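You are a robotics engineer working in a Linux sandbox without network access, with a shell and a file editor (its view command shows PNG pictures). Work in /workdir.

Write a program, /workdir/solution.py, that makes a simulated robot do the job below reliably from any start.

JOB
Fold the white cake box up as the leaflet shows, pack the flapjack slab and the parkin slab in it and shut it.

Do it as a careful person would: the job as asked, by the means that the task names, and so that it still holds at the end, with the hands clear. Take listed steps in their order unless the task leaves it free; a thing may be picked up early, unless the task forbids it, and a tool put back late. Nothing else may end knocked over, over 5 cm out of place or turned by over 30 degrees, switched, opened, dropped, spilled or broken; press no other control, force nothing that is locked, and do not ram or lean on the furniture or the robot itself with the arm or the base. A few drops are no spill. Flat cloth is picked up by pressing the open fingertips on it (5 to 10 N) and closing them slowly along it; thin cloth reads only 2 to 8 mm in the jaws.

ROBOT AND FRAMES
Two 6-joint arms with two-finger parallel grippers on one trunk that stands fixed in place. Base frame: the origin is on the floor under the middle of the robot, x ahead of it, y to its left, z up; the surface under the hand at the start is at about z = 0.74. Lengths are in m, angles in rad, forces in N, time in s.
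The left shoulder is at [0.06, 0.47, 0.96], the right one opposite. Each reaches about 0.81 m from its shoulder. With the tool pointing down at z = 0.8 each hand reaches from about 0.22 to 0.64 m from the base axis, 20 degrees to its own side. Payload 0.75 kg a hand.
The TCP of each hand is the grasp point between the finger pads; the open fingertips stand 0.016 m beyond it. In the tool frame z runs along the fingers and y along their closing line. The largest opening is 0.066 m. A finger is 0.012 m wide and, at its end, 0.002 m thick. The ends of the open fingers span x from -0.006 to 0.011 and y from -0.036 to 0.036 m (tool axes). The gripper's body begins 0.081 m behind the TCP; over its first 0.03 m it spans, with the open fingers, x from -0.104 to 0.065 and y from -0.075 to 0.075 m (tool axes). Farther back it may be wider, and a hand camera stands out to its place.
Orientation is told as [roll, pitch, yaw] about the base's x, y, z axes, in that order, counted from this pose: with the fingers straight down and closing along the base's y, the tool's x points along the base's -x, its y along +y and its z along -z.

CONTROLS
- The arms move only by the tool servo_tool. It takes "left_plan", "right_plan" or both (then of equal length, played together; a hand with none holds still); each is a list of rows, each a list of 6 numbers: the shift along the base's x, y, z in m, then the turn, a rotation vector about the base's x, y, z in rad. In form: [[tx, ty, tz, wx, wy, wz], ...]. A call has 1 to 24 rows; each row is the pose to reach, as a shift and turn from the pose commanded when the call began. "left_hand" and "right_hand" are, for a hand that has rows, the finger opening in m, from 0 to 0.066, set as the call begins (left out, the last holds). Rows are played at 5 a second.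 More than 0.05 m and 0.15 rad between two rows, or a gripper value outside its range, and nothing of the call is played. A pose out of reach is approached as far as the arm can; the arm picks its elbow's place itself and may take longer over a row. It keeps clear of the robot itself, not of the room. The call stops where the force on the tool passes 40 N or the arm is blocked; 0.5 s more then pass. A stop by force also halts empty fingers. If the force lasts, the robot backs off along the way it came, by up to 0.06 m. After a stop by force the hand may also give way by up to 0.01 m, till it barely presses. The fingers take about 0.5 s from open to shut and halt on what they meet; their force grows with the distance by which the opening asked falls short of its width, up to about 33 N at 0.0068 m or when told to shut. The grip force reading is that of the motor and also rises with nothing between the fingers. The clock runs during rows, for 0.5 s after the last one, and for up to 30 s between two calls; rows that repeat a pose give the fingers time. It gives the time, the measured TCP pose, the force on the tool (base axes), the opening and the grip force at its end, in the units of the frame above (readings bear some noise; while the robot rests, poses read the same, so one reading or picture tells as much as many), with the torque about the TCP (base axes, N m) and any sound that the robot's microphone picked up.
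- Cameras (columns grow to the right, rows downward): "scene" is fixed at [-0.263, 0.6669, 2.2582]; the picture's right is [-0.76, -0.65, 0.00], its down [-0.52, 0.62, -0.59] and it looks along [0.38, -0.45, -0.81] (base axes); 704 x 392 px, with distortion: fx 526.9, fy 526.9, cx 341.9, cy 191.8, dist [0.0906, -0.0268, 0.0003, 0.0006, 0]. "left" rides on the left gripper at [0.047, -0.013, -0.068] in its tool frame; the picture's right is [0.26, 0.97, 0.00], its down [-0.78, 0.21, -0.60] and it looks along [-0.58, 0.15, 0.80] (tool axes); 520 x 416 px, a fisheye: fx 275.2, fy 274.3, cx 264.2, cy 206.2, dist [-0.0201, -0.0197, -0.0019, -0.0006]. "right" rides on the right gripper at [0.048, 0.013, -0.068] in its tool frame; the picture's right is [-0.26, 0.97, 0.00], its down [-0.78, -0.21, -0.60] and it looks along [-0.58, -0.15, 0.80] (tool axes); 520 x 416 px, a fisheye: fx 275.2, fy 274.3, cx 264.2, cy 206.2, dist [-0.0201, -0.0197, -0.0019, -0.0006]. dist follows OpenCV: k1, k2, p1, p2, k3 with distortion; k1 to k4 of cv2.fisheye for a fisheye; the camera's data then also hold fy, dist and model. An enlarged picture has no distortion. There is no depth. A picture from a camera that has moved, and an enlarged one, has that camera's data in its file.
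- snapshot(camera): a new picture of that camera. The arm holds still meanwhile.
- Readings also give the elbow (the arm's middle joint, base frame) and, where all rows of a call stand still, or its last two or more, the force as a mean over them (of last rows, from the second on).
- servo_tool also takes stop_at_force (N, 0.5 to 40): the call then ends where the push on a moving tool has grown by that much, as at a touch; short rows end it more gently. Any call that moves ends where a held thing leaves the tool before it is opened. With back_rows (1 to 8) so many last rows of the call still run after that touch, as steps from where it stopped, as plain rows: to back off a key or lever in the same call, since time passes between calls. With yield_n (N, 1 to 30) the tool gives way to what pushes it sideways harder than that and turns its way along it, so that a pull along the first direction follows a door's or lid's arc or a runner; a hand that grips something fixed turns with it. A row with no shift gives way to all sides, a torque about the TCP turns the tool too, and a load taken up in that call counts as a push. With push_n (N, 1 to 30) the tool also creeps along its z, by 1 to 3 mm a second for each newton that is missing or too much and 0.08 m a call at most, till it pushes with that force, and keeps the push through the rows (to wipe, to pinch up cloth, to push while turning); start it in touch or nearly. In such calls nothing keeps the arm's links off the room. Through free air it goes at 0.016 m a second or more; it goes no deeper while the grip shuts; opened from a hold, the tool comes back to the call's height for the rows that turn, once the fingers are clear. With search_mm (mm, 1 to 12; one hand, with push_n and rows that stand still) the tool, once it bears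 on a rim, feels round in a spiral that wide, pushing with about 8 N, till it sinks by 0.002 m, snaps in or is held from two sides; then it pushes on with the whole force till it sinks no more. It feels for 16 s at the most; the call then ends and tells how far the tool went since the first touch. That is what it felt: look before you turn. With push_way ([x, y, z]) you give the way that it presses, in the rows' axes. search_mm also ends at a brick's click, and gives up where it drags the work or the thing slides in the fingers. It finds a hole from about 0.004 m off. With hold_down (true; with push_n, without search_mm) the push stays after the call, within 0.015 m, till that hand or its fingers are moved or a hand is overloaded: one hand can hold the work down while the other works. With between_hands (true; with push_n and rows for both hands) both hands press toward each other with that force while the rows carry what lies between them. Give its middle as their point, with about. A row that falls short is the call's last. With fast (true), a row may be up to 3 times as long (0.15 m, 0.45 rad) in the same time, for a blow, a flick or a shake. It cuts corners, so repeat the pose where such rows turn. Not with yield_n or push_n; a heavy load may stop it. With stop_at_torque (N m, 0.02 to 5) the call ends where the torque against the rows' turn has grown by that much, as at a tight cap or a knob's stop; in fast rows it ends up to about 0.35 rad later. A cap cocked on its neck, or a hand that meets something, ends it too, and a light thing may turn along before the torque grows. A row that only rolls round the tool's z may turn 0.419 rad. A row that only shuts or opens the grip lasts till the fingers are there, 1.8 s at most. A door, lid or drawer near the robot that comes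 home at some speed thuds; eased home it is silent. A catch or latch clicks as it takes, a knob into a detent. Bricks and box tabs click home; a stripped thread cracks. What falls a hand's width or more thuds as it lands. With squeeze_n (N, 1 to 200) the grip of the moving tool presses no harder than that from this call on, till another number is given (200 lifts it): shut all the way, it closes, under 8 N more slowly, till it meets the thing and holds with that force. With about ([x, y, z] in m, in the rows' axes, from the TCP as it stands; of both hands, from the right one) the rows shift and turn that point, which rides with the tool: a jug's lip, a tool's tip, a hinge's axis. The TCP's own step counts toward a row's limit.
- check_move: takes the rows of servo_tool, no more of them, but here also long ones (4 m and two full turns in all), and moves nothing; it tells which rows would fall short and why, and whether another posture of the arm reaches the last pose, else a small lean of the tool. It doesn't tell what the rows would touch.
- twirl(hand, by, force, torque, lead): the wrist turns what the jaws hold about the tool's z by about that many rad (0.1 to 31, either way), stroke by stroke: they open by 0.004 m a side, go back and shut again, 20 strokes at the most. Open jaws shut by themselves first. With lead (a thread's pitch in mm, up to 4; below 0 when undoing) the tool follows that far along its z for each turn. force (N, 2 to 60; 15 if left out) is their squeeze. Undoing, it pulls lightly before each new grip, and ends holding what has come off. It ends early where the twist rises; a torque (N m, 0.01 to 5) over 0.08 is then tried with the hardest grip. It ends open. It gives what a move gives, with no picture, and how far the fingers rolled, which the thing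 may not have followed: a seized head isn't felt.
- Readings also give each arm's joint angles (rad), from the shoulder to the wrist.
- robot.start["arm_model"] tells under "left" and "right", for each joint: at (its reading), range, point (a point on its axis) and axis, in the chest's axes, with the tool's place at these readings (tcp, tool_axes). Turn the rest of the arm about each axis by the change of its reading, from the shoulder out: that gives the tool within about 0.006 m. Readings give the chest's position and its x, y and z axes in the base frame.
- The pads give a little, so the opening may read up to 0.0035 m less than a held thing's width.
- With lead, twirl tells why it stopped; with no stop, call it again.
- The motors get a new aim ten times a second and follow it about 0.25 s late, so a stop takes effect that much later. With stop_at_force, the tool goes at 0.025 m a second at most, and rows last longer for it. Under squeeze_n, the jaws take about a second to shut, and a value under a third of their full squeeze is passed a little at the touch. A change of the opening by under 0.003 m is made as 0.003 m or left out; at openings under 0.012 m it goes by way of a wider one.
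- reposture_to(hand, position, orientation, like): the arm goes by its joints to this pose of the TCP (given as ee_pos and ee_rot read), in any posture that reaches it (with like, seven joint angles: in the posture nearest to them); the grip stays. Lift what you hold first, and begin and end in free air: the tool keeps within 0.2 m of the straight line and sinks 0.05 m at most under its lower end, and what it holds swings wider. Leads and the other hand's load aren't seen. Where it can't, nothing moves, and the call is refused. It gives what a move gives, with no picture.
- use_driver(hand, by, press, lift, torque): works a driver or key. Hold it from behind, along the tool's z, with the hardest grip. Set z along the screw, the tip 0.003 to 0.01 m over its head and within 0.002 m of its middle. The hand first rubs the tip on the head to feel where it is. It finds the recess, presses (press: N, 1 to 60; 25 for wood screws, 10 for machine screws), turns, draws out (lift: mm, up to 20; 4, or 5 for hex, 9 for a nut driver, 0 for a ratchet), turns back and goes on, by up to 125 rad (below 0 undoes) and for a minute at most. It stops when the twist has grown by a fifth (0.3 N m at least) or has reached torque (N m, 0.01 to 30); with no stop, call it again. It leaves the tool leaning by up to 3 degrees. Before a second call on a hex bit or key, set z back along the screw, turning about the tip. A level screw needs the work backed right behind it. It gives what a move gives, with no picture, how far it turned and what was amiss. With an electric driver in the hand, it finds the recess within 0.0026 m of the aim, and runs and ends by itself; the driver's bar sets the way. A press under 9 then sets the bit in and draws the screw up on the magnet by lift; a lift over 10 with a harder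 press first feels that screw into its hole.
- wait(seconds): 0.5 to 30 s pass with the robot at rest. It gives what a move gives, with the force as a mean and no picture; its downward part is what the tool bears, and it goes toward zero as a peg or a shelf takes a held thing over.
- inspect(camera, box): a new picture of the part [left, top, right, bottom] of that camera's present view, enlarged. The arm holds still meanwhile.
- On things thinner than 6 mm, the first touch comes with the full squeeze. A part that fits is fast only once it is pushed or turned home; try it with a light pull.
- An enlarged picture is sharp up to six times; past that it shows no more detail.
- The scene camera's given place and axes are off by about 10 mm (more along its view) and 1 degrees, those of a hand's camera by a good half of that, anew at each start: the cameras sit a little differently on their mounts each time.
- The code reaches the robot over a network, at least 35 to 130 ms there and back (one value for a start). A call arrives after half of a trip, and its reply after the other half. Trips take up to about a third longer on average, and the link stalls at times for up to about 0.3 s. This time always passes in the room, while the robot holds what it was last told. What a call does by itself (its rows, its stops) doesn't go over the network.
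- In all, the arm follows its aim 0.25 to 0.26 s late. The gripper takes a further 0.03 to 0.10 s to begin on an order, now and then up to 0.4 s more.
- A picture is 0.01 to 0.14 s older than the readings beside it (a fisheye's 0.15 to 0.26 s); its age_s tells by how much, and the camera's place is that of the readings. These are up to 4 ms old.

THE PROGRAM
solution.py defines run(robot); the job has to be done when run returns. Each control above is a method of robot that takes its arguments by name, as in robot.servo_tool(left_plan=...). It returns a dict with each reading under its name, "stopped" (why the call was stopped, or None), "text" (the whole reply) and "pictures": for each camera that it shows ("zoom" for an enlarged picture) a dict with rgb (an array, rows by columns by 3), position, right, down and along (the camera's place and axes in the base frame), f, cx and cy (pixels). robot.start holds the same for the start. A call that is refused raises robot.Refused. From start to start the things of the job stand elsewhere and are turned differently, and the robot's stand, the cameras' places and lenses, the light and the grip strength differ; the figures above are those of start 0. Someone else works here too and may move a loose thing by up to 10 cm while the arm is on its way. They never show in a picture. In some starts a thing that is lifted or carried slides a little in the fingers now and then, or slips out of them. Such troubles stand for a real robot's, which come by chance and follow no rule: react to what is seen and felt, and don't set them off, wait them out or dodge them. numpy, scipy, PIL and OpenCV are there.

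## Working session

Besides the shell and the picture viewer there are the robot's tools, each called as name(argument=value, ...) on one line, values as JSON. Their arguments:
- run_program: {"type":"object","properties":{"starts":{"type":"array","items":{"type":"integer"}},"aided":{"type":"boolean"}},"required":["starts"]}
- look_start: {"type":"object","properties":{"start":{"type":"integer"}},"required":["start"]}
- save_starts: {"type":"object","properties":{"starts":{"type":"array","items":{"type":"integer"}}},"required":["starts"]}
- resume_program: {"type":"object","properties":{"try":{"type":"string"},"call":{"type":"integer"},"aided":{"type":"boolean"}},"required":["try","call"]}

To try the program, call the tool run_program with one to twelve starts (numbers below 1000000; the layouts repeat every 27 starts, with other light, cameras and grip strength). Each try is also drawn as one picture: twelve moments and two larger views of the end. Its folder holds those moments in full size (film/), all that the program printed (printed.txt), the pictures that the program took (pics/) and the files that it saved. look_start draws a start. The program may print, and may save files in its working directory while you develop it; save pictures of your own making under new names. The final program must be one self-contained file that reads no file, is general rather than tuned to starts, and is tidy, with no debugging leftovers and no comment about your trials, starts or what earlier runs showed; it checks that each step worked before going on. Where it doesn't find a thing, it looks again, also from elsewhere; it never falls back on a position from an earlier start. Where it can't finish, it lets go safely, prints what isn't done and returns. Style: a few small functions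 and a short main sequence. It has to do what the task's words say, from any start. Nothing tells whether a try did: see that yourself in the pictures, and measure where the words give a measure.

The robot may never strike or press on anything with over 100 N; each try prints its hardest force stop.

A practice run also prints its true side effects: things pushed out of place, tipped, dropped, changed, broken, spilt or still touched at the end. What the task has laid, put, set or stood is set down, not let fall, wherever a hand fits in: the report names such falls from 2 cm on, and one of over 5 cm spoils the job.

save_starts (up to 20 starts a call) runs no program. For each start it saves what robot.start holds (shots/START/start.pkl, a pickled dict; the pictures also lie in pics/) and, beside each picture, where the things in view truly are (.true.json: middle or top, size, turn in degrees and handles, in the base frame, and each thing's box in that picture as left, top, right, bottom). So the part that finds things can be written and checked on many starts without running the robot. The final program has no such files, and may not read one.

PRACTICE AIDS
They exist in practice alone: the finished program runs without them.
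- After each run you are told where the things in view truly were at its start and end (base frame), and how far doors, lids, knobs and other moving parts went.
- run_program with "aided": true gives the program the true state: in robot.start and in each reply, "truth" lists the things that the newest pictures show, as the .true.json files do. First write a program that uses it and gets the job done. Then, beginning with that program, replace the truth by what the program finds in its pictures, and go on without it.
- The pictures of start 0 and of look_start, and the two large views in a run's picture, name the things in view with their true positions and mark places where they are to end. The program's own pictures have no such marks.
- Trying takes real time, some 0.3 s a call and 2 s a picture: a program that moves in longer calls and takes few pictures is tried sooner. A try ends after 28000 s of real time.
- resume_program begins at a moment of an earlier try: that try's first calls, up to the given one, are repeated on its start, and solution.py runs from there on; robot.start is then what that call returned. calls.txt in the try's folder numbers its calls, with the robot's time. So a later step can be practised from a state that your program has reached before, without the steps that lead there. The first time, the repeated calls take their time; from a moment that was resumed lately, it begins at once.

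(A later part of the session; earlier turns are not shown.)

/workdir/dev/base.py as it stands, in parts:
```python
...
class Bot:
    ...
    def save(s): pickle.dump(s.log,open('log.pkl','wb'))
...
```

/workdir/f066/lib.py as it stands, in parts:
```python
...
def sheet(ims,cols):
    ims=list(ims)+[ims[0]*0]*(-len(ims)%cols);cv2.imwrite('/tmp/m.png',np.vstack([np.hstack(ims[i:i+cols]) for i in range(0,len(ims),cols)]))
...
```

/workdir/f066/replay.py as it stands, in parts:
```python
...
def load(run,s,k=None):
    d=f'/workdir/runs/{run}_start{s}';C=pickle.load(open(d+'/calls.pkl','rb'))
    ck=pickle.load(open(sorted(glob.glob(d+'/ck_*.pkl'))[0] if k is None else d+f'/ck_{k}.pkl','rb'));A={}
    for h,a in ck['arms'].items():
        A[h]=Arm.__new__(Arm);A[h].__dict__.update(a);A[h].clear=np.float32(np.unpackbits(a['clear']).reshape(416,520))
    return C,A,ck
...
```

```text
truly, at the start (base frame, m): white cake box middle [0.441, -0.113, 0.741], turned 65.0 degrees; flapjack slab middle [0.5, -0.369, 0.75], turned -59.0 degrees; white cake box inside top [0.439, -0.112, 0.743], turned 65.0 degrees; parkin slab middle [0.355, 0.343, 0.75], turned -2.0 degrees; white cake box left front ear middle [0.489, -0.252, 0.741], turned to -0.0 degrees (shut 90.0, open 0.0); white cake box right lid wing middle [0.301, 0.058, 0.741], turned to 0.0 degrees (shut 90.0, open 0.0); white cake box right back ear middle [0.395, 0.025, 0.741], turned to 0.0 degrees (shut 90.0, open 0.0); white cake box left side middle [0.396, -0.209, 0.741], turned to 0.0 degrees (shut 90.0, open 0.0); white cake box lid middle [0.263, -0.03, 0.741], turned to -0.0 degrees (shut 90.0, open 0.0); white cake box back wall middle [0.349, -0.07, 0.741], turned to -0.0 degrees (shut 90.0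, open 0.0); white cake box front wall middle [0.532, -0.156, 0.741], turned to -0.0 degrees (shut 90.0, open 0.0); white cake box wall top middle [0.557, -0.167, 0.741], turned to 0.0 degrees (shut 90.0, open 0.0); white cake box inner wall middle [0.581, -0.179, 0.741], turned to 0.0 degrees (shut 90.0, open 0.0); white cake box right side middle [0.485, -0.017, 0.741], turned to -0.0 degrees (shut 90.0, open 0.0); white cake box lid flap middle [0.18, 0.009, 0.741], turned to -0.0 degrees (shut 90.0, open 0.0); white cake box left back ear middle [0.305, -0.166, 0.741], turned to 0.0 degrees (shut 90.0, open 0.0)
truly, at the end (base frame, m): white cake box middle [0.349, -0.015, 0.741], turned 0.0 degrees; white cake box inside top [0.349, -0.014, 0.743], turned 0.0 degrees; white cake box wall top middle [0.35, -0.089, 0.79], turned to 89.5 degrees (shut 90.0, open 0.0); white cake box front wall middle [0.35, -0.092, 0.766], turned to 89.4 degrees (shut 90.0, open 0.0); white cake box lid flap middle [0.35, -0.081, 0.772], turned to 87.8 degrees (shut 90.0, open 0.0); white cake box inner wall middle [0.35, -0.085, 0.766], turned to 89.7 degrees (shut 90.0, open 0.0); white cake box back wall middle [0.349, 0.062, 0.766], turned to 87.4 degrees (shut 90.0, open 0.0); white cake box lid middle [0.349, -0.008, 0.79], turned to 91.7 degrees (shut 90.0, open 0.0); white cake box left side middle [0.268, -0.015, 0.766], turned to 89.7 degrees (shut 90.0, open 0.0); white cake box right side middle [0.431, -0.015, 0.766], turned to 89.7 degrees (shut 90.0, open 0.0)
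truly, parts that move: white cake box left front ear turns from 90 (shut) to 0 (open) degrees: -0 at the start, -22 to 144.4 on the way, 89.6 at the end; white cake box right lid wing turns from 90 (shut) to 0 (open) degrees: 0 at the start, 0 to 172 on the way, 101.2 at the end; white cake box right back ear turns from 90 (shut) to 0 (open) degrees: 0 at the start, -17.9 to 164.5 on the way, 90.6 at the end; white cake box left side turns from 90 (shut) to 0 (open) degrees: 0 at the start, 0 to 144.1 on the way, 89.7 at the end; white cake box lid turns from 90 (shut) to 0 (open) degrees: -0 at the start, -0.6 to 92.1 on the way, 91.7 at the end; white cake box back wall turns from 90 (shut) to 0 (open) degrees: -0 at the start, -0.1 to 91.4 on the way, 87.4 at the end; white cake box front wall turns from 90 (shut) to 0 (open) degrees: -0 at the start, -0 to 90.5 on the way, 89.4 at the end; white cake box wall top turns from 90 (shut) to 0 (open) degrees: 0 at the start, 0 to 97.9 on the way, 89.5 at the end
The box is folded, packed and shut.

start 74: the program ran to its end; ended at 1233 s after 623 calls; force stops 0; side effects: none; picture: runs/066_start74/film.png
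truly, at the start (base frame, m): white cake box middle [0.47, -0.097, 0.741], turned 19.0 degrees; flapjack slab middle [0.564, -0.347, 0.75], turned -44.0 degrees; white cake box inside top [0.469, -0.095, 0.743], turned 19.0 degrees; parkin slab middle [0.467, 0.346, 0.75], turned -61.0 degrees; white cake box left front ear middle [0.403, -0.228, 0.741], turned to -0.0 degrees (shut 90.0, open 0.0); white cake box left side middle [0.37, -0.131, 0.741], turned to -0.0 degrees (shut 90.0, open 0.0); white cake box front wall middle [0.503, -0.192, 0.741], turned to -0.0 degrees (shut 90.0, open 0.0); white cake box wall top middle [0.511, -0.218, 0.741], turned to -0.0 degrees (shut 90.0, open 0.0); white cake box inner wall middle [0.52, -0.244, 0.741], turned to 0.0 degrees (shut 90.0, open 0.0); white cake box left lid wing middle [0.315, 0.061, 0.741], turned to 0.0 degrees (shut 90.0, open 0.0); white cake box lid flap middle [0.376, 0.175, 0.741], turned to 0.0 degrees (shut 90.0, open 0.0); white cake box lid middle [0.406, 0.089, 0.741], turned to 0.0 degrees (shut 90.0, open 0.0); white cake box left back ear middle [0.337, -0.036, 0.741], turned to 0.0 degrees (shut 90.0, open 0.0); white cake box back wall middle [0.437, -0.002, 0.741], turned to -0.0 degrees (shut 90.0, open 0.0); white cake box right lid wing middle [0.495, 0.123, 0.741], turned to 0.0 degrees (shut 90.0, open 0.0); white cake box right front ear middle [0.603, -0.159, 0.741], turned to -0.0 degrees (shut 90.0, open 0.0)
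truly, at the end (base frame, m): white cake box wall top middle [0.381, -0.09, 0.79], turned to 89.9 degrees (shut 90.0, open 0.0); white cake box front wall middle [0.381, -0.093, 0.766], turned to 89.4 degrees (shut 90.0, open 0.0); white cake box inner wall middle [0.381, -0.086, 0.766], turned to 89.2 degrees (shut 90.0, open 0.0); white cake box lid flap middle [0.381, -0.082, 0.769], turned to 86.8 degrees (shut 90.0, open 0.0); white cake box back wall middle [0.383, 0.061, 0.766], turned to 87.5 degrees (shut 90.0, open 0.0); white cake box lid middle [0.382, -0.009, 0.789], turned to 92.9 degrees (shut 90.0, open 0.0); white cake box left lid wing middle [0.307, -0.011, 0.771], turned to 97.4 degrees (shut 90.0, open 0.0); white cake box left side middle [0.3, -0.015, 0.766], turned to 89.7 degrees (shut 90.0, open 0.0); white cake box right side middle [0.464, -0.018, 0.766], turned to 89.7 degrees (shut 90.0, open 0.0)
truly, parts that move: white cake box left front ear turns from 90 (shut) to 0 (open) degrees: -0 at the start, -20.2 to 146.5 on the way, 89.6 at the end; white cake box left side turns from 90 (shut) to 0 (open) degrees: -0 at the start, -0 to 143.4 on the way, 89.7 at the end; white cake box front wall turns from 90 (shut) to 0 (open) degrees: -0 at the start, -0 to 90.5 on the way, 89.4 at the end; white cake box wall top turns from 90 (shut) to 0 (open) degrees: -0 at the start, -0 to 97.6 on the way, 89.9 at the end; white cake box inner wall turns from 90 (shut) to 0 (open) degrees: 0 at the start, 0 to 107.7 on the way, 89.2 at the end; white cake box left lid wing turns from 90 (shut) to 0 (open) degrees: 0 at the start, 0 to 165.4 on the way, 97.4 at the end; white cake box lid flap turns from 90 (shut) to 0 (open) degrees: 0 at the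 start, 0 to 131.9 on the way, 86.8 at the end; white cake box lid turns from 90 (shut) to 0 (open) degrees: 0 at the start, -0.5 to 92.9 on the way, 92.9 at the end
The box is folded, packed and shut.

start 79: the program ran to its end; ended at 1228 s after 630 calls; force stops 0; side effects: none; picture: runs/066_start79/film.png
truly, at the start (base frame, m): white cake box middle [0.317, 0.057, 0.741], turned -160.0 degrees; flapjack slab middle [0.496, -0.327, 0.75], turned 169.0 degrees; white cake box inside top [0.317, 0.055, 0.743], turned -160.0 degrees; parkin slab middle [0.431, 0.324, 0.75], turned 2.0 degrees; white cake box right lid wing middle [0.297, -0.163, 0.741], turned to 0.0 degrees (shut 90.0, open 0.0); white cake box lid middle [0.385, -0.127, 0.741], turned to 0.0 degrees (shut 90.0, open 0.0); white cake box front wall middle [0.281, 0.151, 0.741], turned to -0.0 degrees (shut 90.0, open 0.0); white cake box wall top middle [0.272, 0.177, 0.741], turned to -0.0 degrees (shut 90.0, open 0.0); white cake box right back ear middle [0.253, -0.074, 0.741], turned to 0.0 degrees (shut 90.0, open 0.0); white cake box back wall middle [0.352, -0.038, 0.741], turned to -0.0 degrees (shut 90.0, open 0.0); white cake box inner wall middle [0.263, 0.202, 0.741], turned to 0.0 degrees (shut 90.0, open 0.0); white cake box lid flap middle [0.416, -0.213, 0.741], turned to 0.0 degrees (shut 90.0, open 0.0); white cake box left front ear middle [0.38, 0.189, 0.741], turned to -0.0 degrees (shut 90.0, open 0.0); white cake box left lid wing middle [0.475, -0.097, 0.741], turned to 0.0 degrees (shut 90.0, open 0.0); white cake box left side middle [0.416, 0.093, 0.741], turned to -0.0 degrees (shut 90.0, open 0.0); white cake box right front ear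 middle [0.182, 0.116, 0.741], turned to -0.0 degrees (shut 90.0, open 0.0)
truly, at the end (base frame, m): white cake box wall top middle [0.338, 0.096, 0.79], turned to 89.7 degrees (shut 90.0, open 0.0); white cake box front wall middle [0.338, 0.099, 0.766], turned to 89.4 degrees (shut 90.0, open 0.0); white cake box inner wall middle [0.338, 0.092, 0.766], turned to 89.5 degrees (shut 90.0, open 0.0); white cake box lid flap middle [0.338, 0.087, 0.77], turned to 87.0 degrees (shut 90.0, open 0.0); white cake box back wall middle [0.338, -0.056, 0.766], turned to 87.5 degrees (shut 90.0, open 0.0); white cake box lid middle [0.338, 0.015, 0.789], turned to 92.6 degrees (shut 90.0, open 0.0); white cake box right side middle [0.256, 0.022, 0.766], turned to 90.0 degrees (shut 90.0, open 0.0); white cake box left side middle [0.42, 0.023, 0.766], turned to 89.7 degrees (shut 90.0, open 0.0)
truly, parts that move: white cake box right lid wing turns from 90 (shut) to 0 (open) degrees: 0 at the start, 0 to 168.9 on the way, 99.3 at the end; white cake box lid turns from 90 (shut) to 0 (open) degrees: 0 at the start, -0.4 to 92.6 on the way, 92.6 at the end; white cake box front wall turns from 90 (shut) to 0 (open) degrees: -0 at the start, -0 to 90.6 on the way, 89.4 at the end; white cake box wall top turns from 90 (shut) to 0 (open) degrees: -0 at the start, -0 to 98.6 on the way, 89.7 at the end; white cake box right back ear turns from 90 (shut) to 0 (open) degrees: 0 at the start, -20 to 153.2 on the way, 90.1 at the end; white cake box back wall turns from 90 (shut) to 0 (open) degrees: -0 at the start, -0.2 to 90.6 on the way, 87.5 at the end; white cake box inner wall turns from 90 (shut) to 0 (open) degrees: 0 at the start, 0 to 108.5 on the way, 89.5 at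 the end; white cake box lid flap turns from 90 (shut) to 0 (open) degrees: 0 at the start, 0 to 125.7 on the way, 87 at the end
The box is folded, packed and shut.

start 59: the program ran to its end; ended at 1258 s after 648 calls; force stops 0; side effects: none; picture: runs/066_start59/film.png
truly, at the start (base frame, m): white cake box middle [0.473, -0.015, 0.741], turned -8.0 degrees; flapjack slab middle [0.458, -0.288, 0.75], turned -129.0 degrees; white cake box inside top [0.474, -0.013, 0.743], turned -8.0 degrees; parkin slab middle [0.383, 0.353, 0.75], turned 42.0 degrees; white cake box left front ear middle [0.354, -0.101, 0.741], turned to -0.0 degrees (shut 90.0, open 0.0); white cake box left back ear middle [0.383, 0.099, 0.741], turned to 0.0 degrees (shut 90.0, open 0.0); white cake box left lid wing middle [0.407, 0.196, 0.741], turned to 0.0 degrees (shut 90.0, open 0.0); white cake box inner wall middle [0.451, -0.168, 0.741], turned to 0.0 degrees (shut 90.0, open 0.0); white cake box wall top middle [0.455, -0.142, 0.741], turned to -0.0 degrees (shut 90.0, open 0.0); white cake box front wall middle [0.459, -0.115, 0.741], turned to -0.0 degrees (shut 90.0, open 0.0); white cake box left side middle [0.369, 0.0, 0.741], turned to -0.0 degrees (shut 90.0, open 0.0); white cake box back wall middle [0.488, 0.085, 0.741], turned to -0.0 degrees (shut 90.0, open 0.0); white cake box lid middle [0.501, 0.179, 0.741], turned to 0.0 degrees (shut 90.0, open 0.0); white cake box right front ear middle [0.563, -0.131, 0.741], turned to -0.0 degrees (shut 90.0, open 0.0); white cake box lid flap middle [0.514, 0.269, 0.741], turned to 0.0 degrees (shut 90.0, open 0.0); white cake box right lid wing middle [0.596, 0.169, 0.741], turned to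 0.0 degrees (shut 90.0, open 0.0)
truly, at the end (base frame, m): white cake box wall top middle [0.338, -0.09, 0.79], turned to 89.2 degrees (shut 90.0, open 0.0); white cake box front wall middle [0.338, -0.094, 0.766], turned to 89.4 degrees (shut 90.0, open 0.0); white cake box inner wall middle [0.338, -0.087, 0.766], turned to 89.9 degrees (shut 90.0, open 0.0); white cake box back wall middle [0.337, 0.061, 0.766], turned to 87.6 degrees (shut 90.0, open 0.0); white cake box lid middle [0.337, -0.01, 0.787], turned to 94.3 degrees (shut 90.0, open 0.0); white cake box left side middle [0.256, -0.017, 0.766], turned to 89.7 degrees (shut 90.0, open 0.0); white cake box left lid wing middle [0.263, -0.013, 0.769], turned to 98.6 degrees (shut 90.0, open 0.0); white cake box right side middle [0.419, -0.016, 0.766], turned to 89.7 degrees (shut 90.0, open 0.0)
truly, parts that move: white cake box left front ear turns from 90 (shut) to 0 (open) degrees: -0 at the start, -17.6 to 140 on the way, 89.6 at the end; white cake box left back ear turns from 90 (shut) to 0 (open) degrees: 0 at the start, -17.6 to 154.3 on the way, 90.3 at the end; white cake box left lid wing turns from 90 (shut) to 0 (open) degrees: 0 at the start, 0 to 168 on the way, 98.6 at the end; white cake box inner wall turns from 90 (shut) to 0 (open) degrees: 0 at the start, 0 to 107.5 on the way, 89.9 at the end; white cake box wall top turns from 90 (shut) to 0 (open) degrees: -0 at the start, -0 to 97.5 on the way, 89.2 at the end; white cake box front wall turns from 90 (shut) to 0 (open) degrees: -0 at the start, -0 to 90.5 on the way, 89.4 at the end; white cake box left side turns from 90 (shut) to 0 (open) degrees: -0 at the start, -0 to 142.5 on the way, 89.7 at the end; white cake box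 back wall turns from 90 (shut) to 0 (open) degrees: -0 at the start, -0.9 to 90.6 on the way, 87.6 at the end
The box is folded, packed and shut.

start 81: the program ran to its end; ended at 1343 s after 664 calls; force stops 0; side effects: none; picture: runs/066_start81/film.png
truly, at the start (base frame, m): white cake box middle [0.319, -0.126, 0.741], turned -31.0 degrees; flapjack slab middle [0.408, -0.459, 0.75], turned -51.0 degrees; white cake box inside top [0.32, -0.125, 0.743], turned -31.0 degrees; parkin slab middle [0.585, 0.229, 0.75], turned 87.0 degrees; white cake box right front ear middle [0.357, -0.268, 0.741], turned to -0.0 degrees (shut 90.0, open 0.0); white cake box right side middle [0.41, -0.181, 0.741], turned to -0.0 degrees (shut 90.0, open 0.0); white cake box back wall middle [0.371, -0.04, 0.741], turned to -0.0 degrees (shut 90.0, open 0.0); white cake box lid middle [0.42, 0.042, 0.741], turned to 0.0 degrees (shut 90.0, open 0.0); white cake box left back ear middle [0.28, 0.014, 0.741], turned to 0.0 degrees (shut 90.0, open 0.0); white cake box left lid wing middle [0.339, 0.094, 0.741], turned to 0.0 degrees (shut 90.0, open 0.0); white cake box front wall middle [0.267, -0.213, 0.741], turned to -0.0 degrees (shut 90.0, open 0.0); white cake box wall top middle [0.253, -0.236, 0.741], turned to -0.0 degrees (shut 90.0, open 0.0); white cake box inner wall middle [0.239, -0.26, 0.741], turned to 0.0 degrees (shut 90.0, open 0.0); white cake box right lid wing middle [0.503, -0.004, 0.741], turned to 0.0 degrees (shut 90.0, open 0.0); white cake box left side middle [0.228, -0.072, 0.741], turned to -0.0 degrees (shut 90.0, open 0.0); white cake box lid flap middle [0.466, 0.12, 0.741], turned to 0.0 degrees (shut 90.0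, open 0.0)
truly, at the end (base frame, m): white cake box wall top middle [0.346, -0.087, 0.79], turned to 89.7 degrees (shut 90.0, open 0.0); white cake box front wall middle [0.346, -0.09, 0.766], turned to 89.4 degrees (shut 90.0, open 0.0); white cake box lid flap middle [0.346, -0.078, 0.771], turned to 87.4 degrees (shut 90.0, open 0.0); white cake box back wall middle [0.346, 0.065, 0.766], turned to 87.4 degrees (shut 90.0, open 0.0); white cake box lid middle [0.346, -0.006, 0.79], turned to 92.2 degrees (shut 90.0, open 0.0); box leaflet middle [0.66, -0.16, 0.873], turned -91.0 degrees; white cake box left lid wing middle [0.272, -0.009, 0.772], turned to 98.1 degrees (shut 90.0, open 0.0); white cake box left side middle [0.264, -0.013, 0.766], turned to 89.7 degrees (shut 90.0, open 0.0); white cake box right side middle [0.428, -0.013, 0.766], turned to 89.7 degrees (shut 90.0, open 0.0)
truly, parts that move: white cake box right front ear turns from 90 (shut) to 0 (open) degrees: -0 at the start, -20.5 to 147.7 on the way, 89.6 at the end; white cake box right side turns from 90 (shut) to 0 (open) degrees: -0 at the start, -0 to 143.5 on the way, 89.7 at the end; white cake box back wall turns from 90 (shut) to 0 (open) degrees: -0 at the start, -0.3 to 91.4 on the way, 87.4 at the end; white cake box lid turns from 90 (shut) to 0 (open) degrees: 0 at the start, -0.8 to 92.2 on the way, 92.2 at the end; white cake box left back ear turns from 90 (shut) to 0 (open) degrees: 0 at the start, -23.7 to 152.7 on the way, 89.9 at the end; white cake box left lid wing turns from 90 (shut) to 0 (open) degrees: 0 at the start, 0 to 166.7 on the way, 98.1 at the end; white cake box front wall turns from 90 (shut) to 0 (open) degrees: -0 at the start, -0 to 90.6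 on the way, 89.4 at the end; white cake box wall top turns from 90 (shut) to 0 (open) degrees: -0 at the start, -0 to 98.1 on the way, 89.7 at the end
The box is folded, packed and shut.

start 68: the program ran to its end; ended at 1247 s after 620 calls; force stops 0; side effects: none; picture: runs/066_start68/film.png
truly, at the start (base frame, m): white cake box middle [0.431, 0.036, 0.741], turned 108.0 degrees; flapjack slab middle [0.528, -0.381, 0.75], turned 112.0 degrees; white cake box inside top [0.429, 0.035, 0.743], turned 108.0 degrees; parkin slab middle [0.44, 0.287, 0.75], turned -109.0 degrees; white cake box right side middle [0.398, 0.136, 0.741], turned to 0.0 degrees (shut 90.0, open 0.0); white cake box right back ear middle [0.303, 0.104, 0.741], turned to 0.0 degrees (shut 90.0, open 0.0); white cake box left back ear middle [0.369, -0.096, 0.741], turned to 0.0 degrees (shut 90.0, open 0.0); white cake box left lid wing middle [0.272, -0.118, 0.741], turned to 0.0 degrees (shut 90.0, open 0.0); white cake box right front ear middle [0.495, 0.168, 0.741], turned to -0.0 degrees (shut 90.0, open 0.0); white cake box back wall middle [0.335, 0.004, 0.741], turned to -0.0 degrees (shut 90.0, open 0.0); white cake box lid middle [0.245, -0.026, 0.741], turned to 0.0 degrees (shut 90.0, open 0.0); white cake box left side middle [0.465, -0.064, 0.741], turned to -0.0 degrees (shut 90.0, open 0.0); white cake box right lid wing middle [0.212, 0.063, 0.741], turned to 0.0 degrees (shut 90.0, open 0.0); white cake box front wall middle [0.527, 0.068, 0.741], turned to -0.0 degrees (shut 90.0, open 0.0); white cake box lid flap middle [0.159, -0.055, 0.741], turned to 0.0 degrees (shut 90.0, open 0.0); white cake box wall top middle [0.553,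 0.076, 0.741], turned to -0.0 degrees (shut 90.0, open 0.0)
truly, at the end (base frame, m): white cake box wall top middle [0.343, 0.095, 0.79], turned to 90.2 degrees (shut 90.0, open 0.0); white cake box front wall middle [0.343, 0.098, 0.766], turned to 89.4 degrees (shut 90.0, open 0.0); white cake box inner wall middle [0.343, 0.091, 0.766], turned to 88.9 degrees (shut 90.0, open 0.0); white cake box back wall middle [0.342, -0.056, 0.766], turned to 87.6 degrees (shut 90.0, open 0.0); white cake box lid middle [0.343, 0.014, 0.788], turned to 93.7 degrees (shut 90.0, open 0.0); white cake box right lid wing middle [0.267, 0.017, 0.77], turned to 95.9 degrees (shut 90.0, open 0.0); white cake box right side middle [0.261, 0.021, 0.766], turned to 89.7 degrees (shut 90.0, open 0.0); white cake box left side middle [0.424, 0.021, 0.766], turned to 89.7 degrees (shut 90.0, open 0.0)
truly, parts that move: white cake box right side turns from 90 (shut) to 0 (open) degrees: 0 at the start, 0 to 140.2 on the way, 89.7 at the end; white cake box right back ear turns from 90 (shut) to 0 (open) degrees: 0 at the start, -11.8 to 157.8 on the way, 90.7 at the end; white cake box left back ear turns from 90 (shut) to 0 (open) degrees: 0 at the start, -20.3 to 159.3 on the way, 90.5 at the end; white cake box left lid wing turns from 90 (shut) to 0 (open) degrees: 0 at the start, 0 to 166.2 on the way, 97.7 at the end; white cake box right front ear turns from 90 (shut) to 0 (open) degrees: -0 at the start, -11.8 to 138.6 on the way, 89.6 at the end; white cake box back wall turns from 90 (shut) to 0 (open) degrees: -0 at the start, -0.2 to 90.6 on the way, 87.6 at the end; white cake box lid turns from 90 (shut) to 0 (open) degrees: 0 at the start, -0.4 to 93.7 on the way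, 93.7 at the end; white cake box left side turns from 90 (shut) to 0 (open) degrees: -0 at the start, -0 to 143.5 on the way, 89.7 at the end
The box is folded, packed and shut.

start 67: the program ran to its end; ended at 1352 s after 694 calls; force stops 0; side effects: none; picture: runs/066_start67/film.png
truly, at the start (base frame, m): white cake box middle [0.496, -0.027, 0.741], turned 5.0 degrees; flapjack slab middle [0.422, -0.357, 0.75], turned -164.0 degrees; white cake box inside top [0.496, -0.025, 0.743], turned 5.0 degrees; parkin slab middle [0.362, 0.371, 0.75], turned 34.0 degrees; white cake box left lid wing middle [0.382, 0.163, 0.741], turned to 0.0 degrees (shut 90.0, open 0.0); white cake box left back ear middle [0.382, 0.063, 0.741], turned to 0.0 degrees (shut 90.0, open 0.0); white cake box lid middle [0.478, 0.169, 0.741], turned to 0.0 degrees (shut 90.0, open 0.0); white cake box back wall middle [0.487, 0.074, 0.741], turned to -0.0 degrees (shut 90.0, open 0.0); white cake box left front ear middle [0.401, -0.139, 0.741], turned to -0.0 degrees (shut 90.0, open 0.0); white cake box inner wall middle [0.511, -0.181, 0.741], turned to 0.0 degrees (shut 90.0, open 0.0); white cake box wall top middle [0.508, -0.154, 0.741], turned to -0.0 degrees (shut 90.0, open 0.0); white cake box front wall middle [0.506, -0.127, 0.741], turned to -0.0 degrees (shut 90.0, open 0.0); white cake box lid flap middle [0.469, 0.259, 0.741], turned to 0.0 degrees (shut 90.0, open 0.0); white cake box left side middle [0.391, -0.037, 0.741], turned to -0.0 degrees (shut 90.0, open 0.0); white cake box right lid wing middle [0.572, 0.181, 0.741], turned to 0.0 degrees (shut 90.0, open 0.0); white cake box right back ear middle [0.592, 0.083, 0.741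], turned to 0.0 degrees (shut 90.0, open 0.0)
truly, at the end (base frame, m): white cake box middle [0.335, -0.02, 0.741], turned 0.0 degrees; white cake box inside top [0.335, -0.018, 0.743], turned 0.0 degrees; white cake box wall top middle [0.335, -0.093, 0.79], turned to 89.9 degrees (shut 90.0, open 0.0); white cake box front wall middle [0.335, -0.096, 0.766], turned to 89.4 degrees (shut 90.0, open 0.0); white cake box inner wall middle [0.335, -0.089, 0.766], turned to 89.3 degrees (shut 90.0, open 0.0); white cake box back wall middle [0.335, 0.058, 0.766], turned to 87.6 degrees (shut 90.0, open 0.0); white cake box lid middle [0.335, -0.013, 0.788], turned to 93.7 degrees (shut 90.0, open 0.0); white cake box left side middle [0.253, -0.02, 0.766], turned to 89.7 degrees (shut 90.0, open 0.0); white cake box right side middle [0.417, -0.019, 0.766], turned to 89.7 degrees (shut 90.0, open 0.0)
truly, parts that move: white cake box left lid wing turns from 90 (shut) to 0 (open) degrees: 0 at the start, 0 to 170.6 on the way, 100.2 at the end; white cake box left back ear turns from 90 (shut) to 0 (open) degrees: 0 at the start, -22.9 to 159 on the way, 90.5 at the end; white cake box lid turns from 90 (shut) to 0 (open) degrees: 0 at the start, -0.2 to 93.7 on the way, 93.7 at the end; white cake box back wall turns from 90 (shut) to 0 (open) degrees: -0 at the start, -0.5 to 90.6 on the way, 87.6 at the end; white cake box left front ear turns from 90 (shut) to 0 (open) degrees: -0 at the start, -22.9 to 134.8 on the way, 89.6 at the end; white cake box inner wall turns from 90 (shut) to 0 (open) degrees: 0 at the start, 0 to 109.2 on the way, 89.3 at the end; white cake box wall top turns from 90 (shut) to 0 (open) degrees: -0 at the start, -0 to 97.5 on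 the way, 89.9 at the end; white cake box front wall turns from 90 (shut) to 0 (open) degrees: -0 at the start, -0 to 90.5 on the way, 89.4 at the end
The box is folded, packed and shut.

start 75: the program ran to its end; ended at 1269 s after 634 calls; force stops 0; side effects: none; picture: runs/066_start75/film.png
truly, at the start (base frame, m): white cake box middle [0.382, 0.065, 0.741], turned 130.0 degrees; flapjack slab middle [0.51, -0.345, 0.75], turned 52.0 degrees; white cake box inside top [0.381, 0.064, 0.743], turned 130.0 degrees; parkin slab middle [0.407, 0.456, 0.75], turned 51.0 degrees; white cake box right front ear middle [0.393, 0.211, 0.741], turned to -0.0 degrees (shut 90.0, open 0.0); white cake box left lid wing middle [0.29, -0.136, 0.741], turned to 0.0 degrees (shut 90.0, open 0.0); white cake box lid middle [0.232, -0.061, 0.741], turned to -0.0 degrees (shut 90.0, open 0.0); white cake box back wall middle [0.305, 0.0, 0.741], turned to -0.0 degrees (shut 90.0, open 0.0); white cake box left back ear middle [0.373, -0.08, 0.741], turned to 0.0 degrees (shut 90.0, open 0.0); white cake box lid flap middle [0.162, -0.119, 0.741], turned to -0.0 degrees (shut 90.0, open 0.0); white cake box right side middle [0.315, 0.146, 0.741], turned to 0.0 degrees (shut 90.0, open 0.0); white cake box wall top middle [0.481, 0.147, 0.741], turned to -0.0 degrees (shut 90.0, open 0.0); white cake box inner wall middle [0.502, 0.164, 0.741], turned to -0.0 degrees (shut 90.0, open 0.0); white cake box right lid wing middle [0.168, 0.01, 0.741], turned to 0.0 degrees (shut 90.0, open 0.0); white cake box front wall middle [0.46, 0.129, 0.741], turned to -0.0 degrees (shut 90.0, open 0.0); white cake box right back ear middle [0.238, 0.082,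 0.741], turned to 0.0 degrees (shut 90.0, open 0.0)
truly, at the end (base frame, m): white cake box middle [0.341, 0.017, 0.741], turned -179.0 degrees; white cake box wall top middle [0.341, 0.091, 0.79], turned to 89.4 degrees (shut 90.0, open 0.0); white cake box front wall middle [0.341, 0.094, 0.766], turned to 89.4 degrees (shut 90.0, open 0.0); white cake box lid flap middle [0.341, 0.083, 0.771], turned to 87.6 degrees (shut 90.0, open 0.0); white cake box back wall middle [0.342, -0.06, 0.766], turned to 87.4 degrees (shut 90.0, open 0.0); white cake box lid middle [0.342, 0.01, 0.79], turned to 92.0 degrees (shut 90.0, open 0.0); white cake box left side middle [0.423, 0.018, 0.766], turned to 89.7 degrees (shut 90.0, open 0.0); white cake box right side middle [0.26, 0.017, 0.766], turned to 89.7 degrees (shut 90.0, open 0.0)
truly, parts that move: white cake box right front ear turns from 90 (shut) to 0 (open) degrees: -0 at the start, -14.2 to 142.6 on the way, 89.6 at the end; white cake box left lid wing turns from 90 (shut) to 0 (open) degrees: 0 at the start, 0 to 169.9 on the way, 100.1 at the end; white cake box lid turns from 90 (shut) to 0 (open) degrees: -0 at the start, -0.4 to 92.3 on the way, 92 at the end; white cake box back wall turns from 90 (shut) to 0 (open) degrees: -0 at the start, -0.2 to 90.6 on the way, 87.4 at the end; white cake box left back ear turns from 90 (shut) to 0 (open) degrees: 0 at the start, -20.3 to 159.4 on the way, 90.4 at the end; white cake box lid flap turns from 90 (shut) to 0 (open) degrees: -0 at the start, -0 to 126.7 on the way, 87.6 at the end; white cake box right side turns from 90 (shut) to 0 (open) degrees: 0 at the start, 0 to 141.3 on the way, 89.7 at the end; white cake box wall top turns from 90 (shut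) to 0 (open) degrees: -0 at the start, -0 to 97.8 on the way, 89.4 at the end
The box is folded, packed and shut.

start 77: the program ran to its end; ended at 1334 s after 665 calls; force stops 0; side effects: none; picture: runs/066_start77/film.png
truly, at the start (base frame, m): white cake box middle [0.316, -0.016, 0.741], turned -27.0 degrees; flapjack slab middle [0.494, -0.253, 0.75], turned 76.0 degrees; white cake box inside top [0.317, -0.015, 0.743], turned -27.0 degrees; parkin slab middle [0.251, 0.413, 0.75], turned -105.0 degrees; white cake box lid flap middle [0.445, 0.241, 0.741], turned to 0.0 degrees (shut 90.0, open 0.0); white cake box lid middle [0.404, 0.159, 0.741], turned to 0.0 degrees (shut 90.0, open 0.0); white cake box left lid wing middle [0.321, 0.205, 0.741], turned to 0.0 degrees (shut 90.0, open 0.0); white cake box right lid wing middle [0.491, 0.119, 0.741], turned to 0.0 degrees (shut 90.0, open 0.0); white cake box front wall middle [0.271, -0.106, 0.741], turned to -0.0 degrees (shut 90.0, open 0.0); white cake box wall top middle [0.259, -0.131, 0.741], turned to -0.0 degrees (shut 90.0, open 0.0); white cake box inner wall middle [0.247, -0.155, 0.741], turned to 0.0 degrees (shut 90.0, open 0.0); white cake box left front ear middle [0.176, -0.06, 0.741], turned to -0.0 degrees (shut 90.0, open 0.0); white cake box left side middle [0.222, 0.031, 0.741], turned to -0.0 degrees (shut 90.0, open 0.0); box leaflet middle [0.635, 0.072, 0.873], turned -85.0 degrees; white cake box right front ear middle [0.365, -0.155, 0.741], turned to -0.0 degrees (shut 90.0, open 0.0); white cake box right side middle [0.411, -0.063, 0.741], turned to -0.0 degrees (shut 90.0, open 0.0)
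truly, at the end (base frame, m): white cake box wall top middle [0.336, -0.084, 0.79], turned to 89.0 degrees (shut 90.0, open 0.0); white cake box front wall middle [0.336, -0.088, 0.766], turned to 89.4 degrees (shut 90.0, open 0.0); white cake box inner wall middle [0.336, -0.081, 0.766], turned to 90.1 degrees (shut 90.0, open 0.0); white cake box back wall middle [0.334, 0.067, 0.766], turned to 87.6 degrees (shut 90.0, open 0.0); white cake box lid middle [0.335, -0.004, 0.788], turned to 93.9 degrees (shut 90.0, open 0.0); white cake box left lid wing middle [0.26, -0.007, 0.769], turned to 96.9 degrees (shut 90.0, open 0.0); white cake box left side middle [0.254, -0.012, 0.766], turned to 89.7 degrees (shut 90.0, open 0.0); white cake box right side middle [0.417, -0.01, 0.766], turned to 89.7 degrees (shut 90.0, open 0.0)
truly, parts that move: white cake box lid flap turns from 90 (shut) to 0 (open) degrees: 0 at the start, 0 to 115.5 on the way, 85.8 at the end; white cake box lid turns from 90 (shut) to 0 (open) degrees: 0 at the start, -0.4 to 93.9 on the way, 93.9 at the end; white cake box left lid wing turns from 90 (shut) to 0 (open) degrees: 0 at the start, 0 to 165 on the way, 96.9 at the end; white cake box right lid wing turns from 90 (shut) to 0 (open) degrees: 0 at the start, 0 to 167.1 on the way, 98.1 at the end; white cake box front wall turns from 90 (shut) to 0 (open) degrees: -0 at the start, -0 to 90.5 on the way, 89.4 at the end; white cake box wall top turns from 90 (shut) to 0 (open) degrees: -0 at the start, -0 to 97.6 on the way, 89 at the end; white cake box inner wall turns from 90 (shut) to 0 (open) degrees: 0 at the start, 0 to 111.1 on the way, 90.1 at the end; white cake box left front ear turns from 90 (shut) to 0 (open) degrees: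 -0 at the start, -21.4 to 145.2 on the way, 89.6 at the end
The box is folded, packed and shut.
```

```bash
cd /workdir/runs; ls 066_start61 066_start61/film; ls 066_start61/pics | tail -30; tail -75 066_start61/calls.txt | cut -c1-140
```

```text
066_start61:
calls.txt
film
film.png
pics
printed.txt
solution.py

066_start61/film:
00_0s.png
01_46s.png
02_100s.png
03_163s.png
04_235s.png
05_327s.png
06_450s.png
07_626s.png
08_819s.png
09_1011s.png
10_1186s.png
11_1335s.png
614_left.json
614_left.png
622_right.json
622_right.png
623_left.json
623_left.png
625_right.json
625_right.png
628_left.json
628_left.png
633_right.json
633_right.png
636_right.json
636_right.png
660_left.json
660_left.png
662_left.json
662_left.png
681_right.json
681_right.png
683_right.json
683_right.png
684_left.json
684_left.png
687_left.json
687_left.png
721_right.json
721_right.png
722_left.json
722_left.png
589 1182.2 s servo_tool
590 1186.1 s servo_tool
591 1187.5 s servo_tool
592 1189.0 s servo_tool
593 1190.4 s servo_tool
594 1192.8 s servo_tool
595 1194.7 s servo_tool
596 1196.3 s servo_tool
597 1198.3 s servo_tool
598 1200.8 s servo_tool
599 1202.6 s reposture_to
600 1204.7 s reposture_to
601 1206.7 s servo_tool
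602 1208.2 s servo_tool
603 1209.6 s servo_tool
604 1209.7 s snapshot
605 1212.4 s servo_tool
606 1212.5 s snapshot
607 1215.0 s servo_tool
608 1216.5 s servo_tool
609 1217.9 s servo_tool
610 1219.3 s servo_tool
611 1222.0 s servo_tool
612 1223.0 s servo_tool
613 1228.5 s servo_tool
614 1230.3 s servo_tool
615 1231.7 s servo_tool
616 1234.2 s servo_tool
617 1235.6 s servo_tool
618 1237.4 s servo_tool
619 1239.5 s servo_tool
620 1241.5 s servo_tool
621 1244.0 s servo_tool
622 1245.9 s reposture_to
623 1250.3 s servo_tool
624 1250.5 s snapshot
625 1255.1 s servo_tool
626 1256.2 s snapshot
627 1256.3 s snapshot
628 1259.9 s reposture_to
629 1262.1 s servo_tool
630 1262.2 s snapshot
631 1264.2 s servo_tool
632 1265.6 s servo_tool
633 1269.3 s reposture_to
634 1271.3 s servo_tool
635 1273.0 s servo_tool
636 1275.6 s servo_tool
637 1277.0 s servo_tool
638 1282.5 s servo_tool
639 1285.5 s servo_tool
640 1287.2 s servo_tool
641 1290.4 s servo_tool
642 1292.8 s servo_tool
643 1294.3 s servo_tool
644 1295.9 s servo_tool
645 1299.0 s servo_tool
646 1300.2 s servo_tool
647 1301.6 s servo_tool
648 1304.5 s servo_tool
649 1305.9 s servo_tool
650 1307.8 s servo_tool
651 1309.2 s servo_tool
652 1310.8 s servo_tool
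653 1312.9 s servo_tool
654 1318.5 s wait
655 1320.3 s servo_tool
656 1322.2 s servo_tool
657 1324.4 s servo_tool
658 1327.2 s reposture_to
659 1329.9 s reposture_to
660 1332.2 s servo_tool
661 1334.3 s reposture_to
662 1334.4 s snapshot
663 1334.6 s snapshot
```

View /workdir/runs/066_start72/film.png

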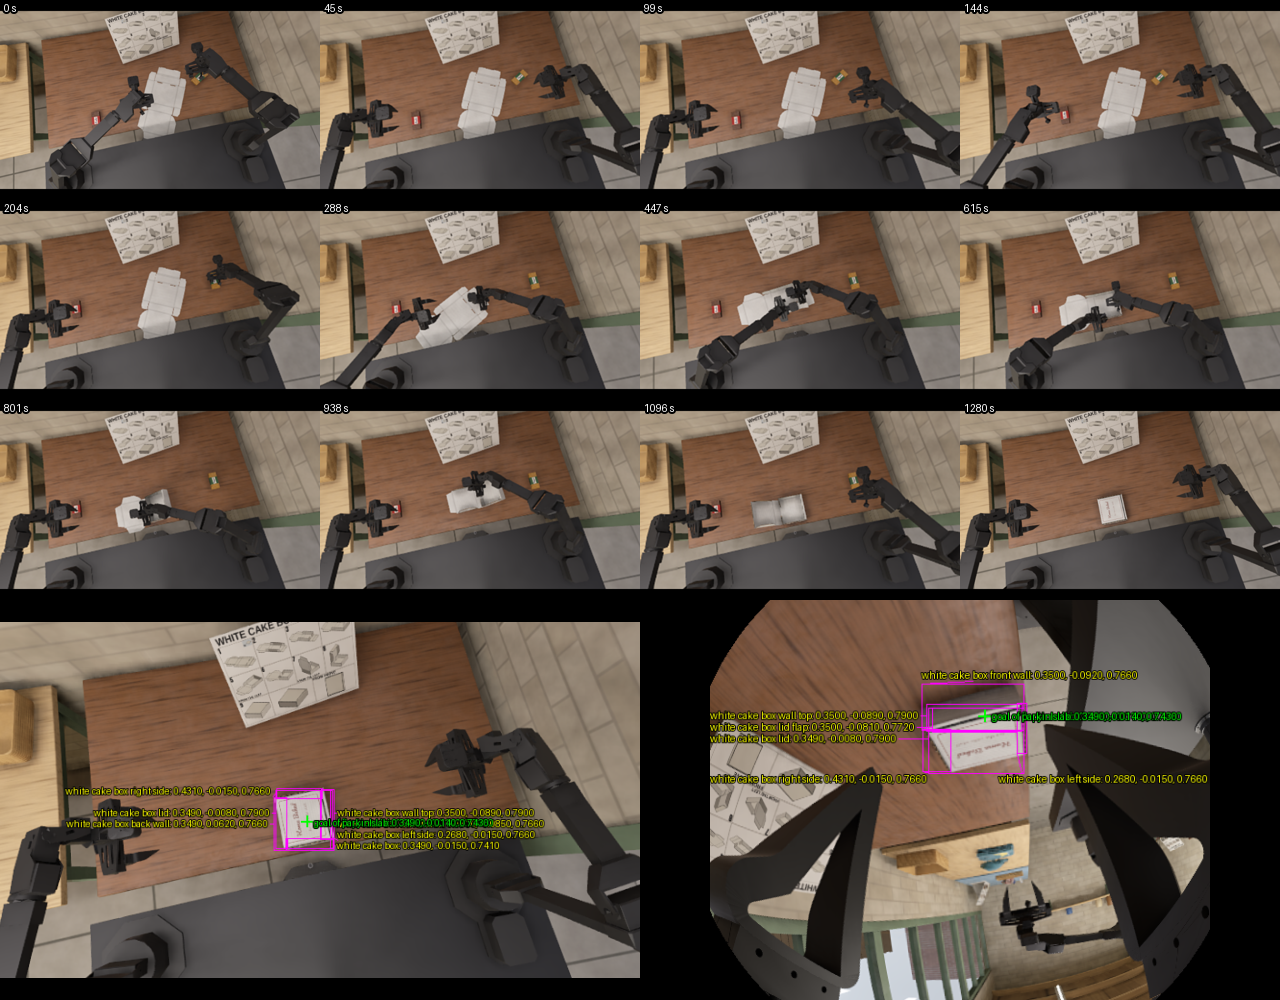

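```bash
cd /workdir; cat > /tmp/sheet.py <<'E'
import glob,json,numpy as np,cv2,sys
from PIL import Image,ImageDraw
S=[61,62,66,72,74,79,59,81,68,67,75,77]
def crop(f,p,half,size):
    d=json.load(open(f[:-4]+'.json'));R=np.array([d['right'],d['down'],d['along']]);q=R@(np.array(p)-d['position'])
    r=np.hypot(q[0],q[1]);a=np.arctan2(r,q[2]);u=q[:2]/r*a*d['f']+(d['cx'],d['cy']);h=half/np.linalg.norm(q)*d['f']
    return Image.open(f).convert('RGB').crop((int(u[0]-h),int(u[1]-h),int(u[0]+h),int(u[1]+h))).resize((size,size),Image.LANCZOS)
W=250;sheet=Image.new('RGB',(6*W,4*W))
for k,s in enumerate(S):
    fs=sorted(glob.glob(f'runs/066_start{s}/pics/*.png'),key=lambda f:int(f.split('/')[-1].split('_')[0]))
    for j,f in enumerate((fs[-3],fs[-1])):
        im=crop(f,(0.35,0,0.77),0.17,W);ImageDraw.Draw(im).text((4,4),f'{s} '+f.split('/')[-1],fill=(255,255,0))
        sheet.paste(im,((k%3*2+j)*W,k//3*W))
sheet.save('/tmp/sheet.png')
E
python3 /tmp/sheet.py; cat runs/066_start*/printed.txt | sort | uniq -c
```

```text
     12 The box is folded, packed and shut.
```

View /tmp/sheet.png

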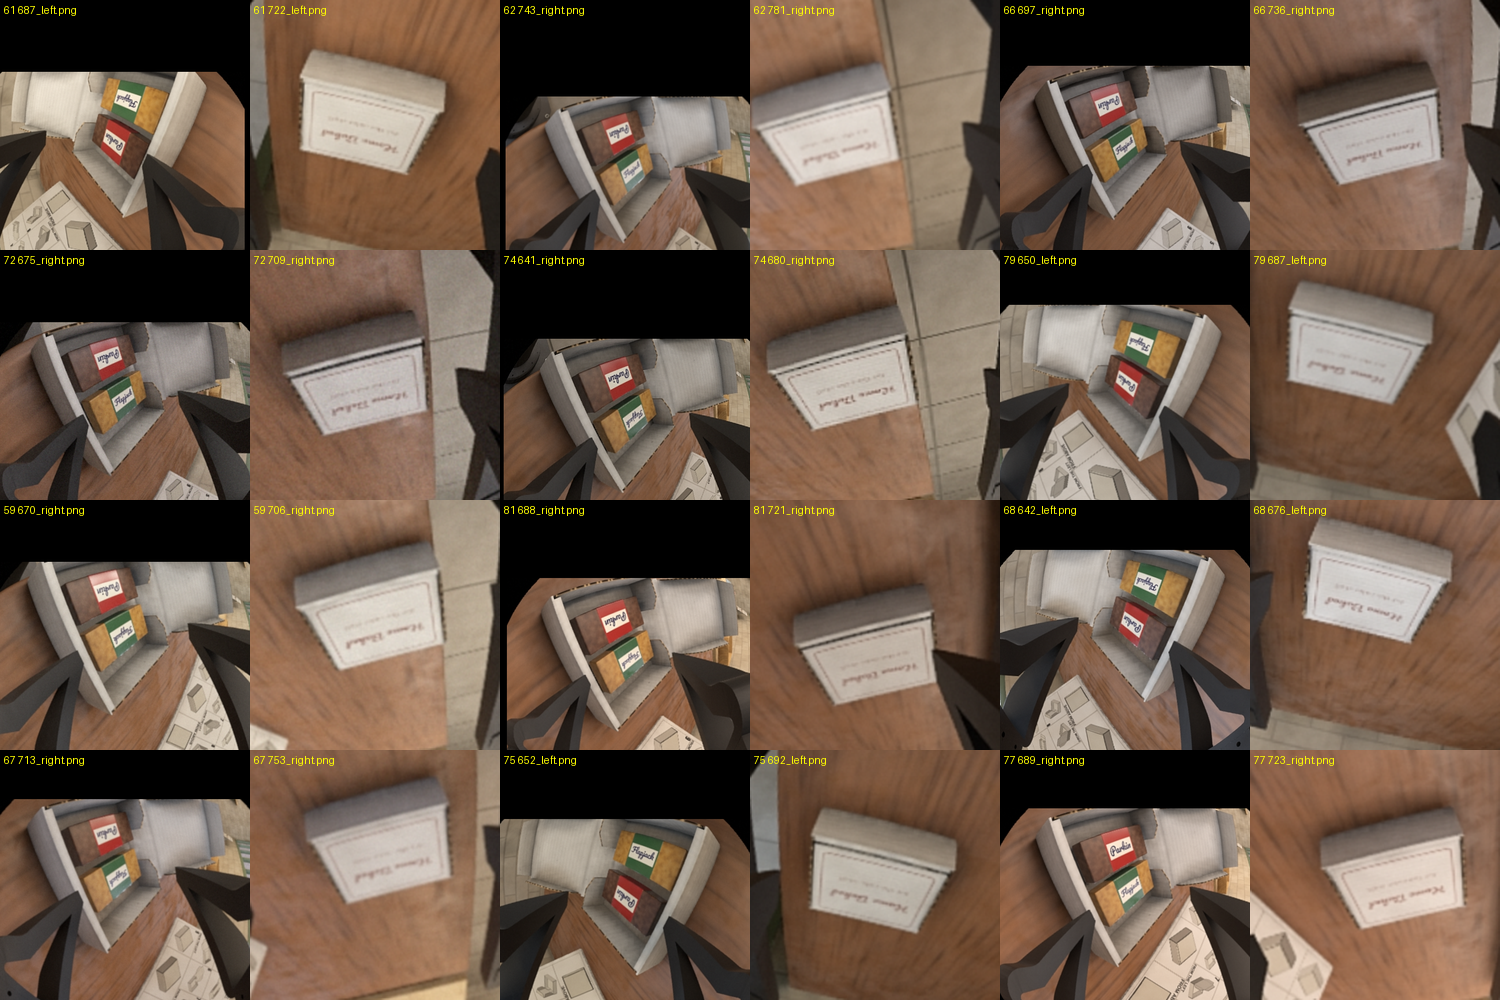

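```bash
cd /workdir; ls; ls *.png 2>/dev/null | head -40; ls runs | head -5; ls runs/00[0-3]*/ | head -40; find . -iname "*leaf*" | head
```

```text
dev
f
f055
f057
f058
f066
final_059.py
final_060_candidate.py
final_066.py
pics
runs
shots
solution.py
start0
003_start7
004_start11
005_start12
005_start22
006_start13
calls.txt
film.png
pics
printed.txt
solution.py
```

```bash
cd /workdir; find dev -name "*.png" | head -40; cat > /tmp/leaf.py <<'E'
import glob,json,numpy as np,cv2
from PIL import Image
# rectify the leaflet of start 77 from the nearest picture that faces it
c=np.array([0.635,0.072,0.873]);best=[]
for f in glob.glob('runs/066_start77/pics/*.png'):
    d=json.load(open(f[:-4]+'.json'));v=c-np.array(d['position']);n=np.linalg.norm(v);a=v@np.array(d['along'])/n
    if a>0.75: best.append((n,a,f))
for b in sorted(best)[:8]: print(b)
E
python3 /tmp/leaf.py
```

```text
(np.float64(0.33096048102454767), np.float64(0.7575154569025562), 'runs/066_start77/pics/010_left.png')
(np.float64(0.34754123496356515), np.float64(0.7615953543692408), 'runs/066_start77/pics/022_left.png')
(np.float64(0.3592343246406167), np.float64(0.7847963311469267), 'runs/066_start77/pics/040_right.png')
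(np.float64(0.3809057888769873), np.float64(0.878254517964379), 'runs/066_start77/pics/032_right.png')
(np.float64(0.4017969885402328), np.float64(0.8257793598838199), 'runs/066_start77/pics/689_right.png')
(np.float64(0.48869473089035864), np.float64(0.8298330110110889), 'runs/066_start77/pics/000_right.png')
(np.float64(0.5018125347178964), np.float64(0.871977082529411), 'runs/066_start77/pics/007_left.png')
(np.float64(0.5099733130272602), np.float64(0.878307939960884), 'runs/066_start77/pics/394_left.png')
```

```bash
cd /workdir; find . -name "*zoom*.png" | head; ls pics | head; ls start0/pics; ls /tmp/*.png 2>/dev/null | head -30; ls dev | head -80
```

```text
./runs/003_start7/pics/002_zoom.png
000_left.json
000_left.png
000_right.json
000_right.png
000_scene.json
000_scene.png
/tmp/005_start12.png
/tmp/005_start12_raw.png
/tmp/005_start22.png
/tmp/005_start22_raw.png
/tmp/blank.png
/tmp/leaf.png
/tmp/m.png
/tmp/m1.png
/tmp/sheet.png
005_start12.pkl
005_start22.pkl
an1.py
an2.py
an3.py
an4.py
an5.py
base.py
box.py
c1.py
c10.py
c11.py
c12.py
c2.py
c3.py
c4.py
c5.py
c6.py
c7.py
c8.py
c9.py
cal11.py
chk.py
core.py
dbg.py
dev1.py
dev2.py
drag.py
e1.py
e10.py
e11.py
e12.py
e13.py
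e14.py
e15.py
e16.py
e17.py
e18.py
e19.py
e2.py
e20.py
e21.py
e22.py
e23.py
e24.py
e25.py
e26.py
e27.py
e28.py
e29.py
e3.py
e30.py
e4.py
e5.py
e6.py
e7.py
e8.py
e9.py
fing.py
fit0.py
fit1.py
fit2.py
fit3.py
flat.py
folded.pkl
fr.py
fr2.py
fr3.py
g1.py
last.sh
lg.py
lib.py
lid.py
mk.py
mk.sh
mont.py
o2.py
ortho.py
ov.py
p0.py
```

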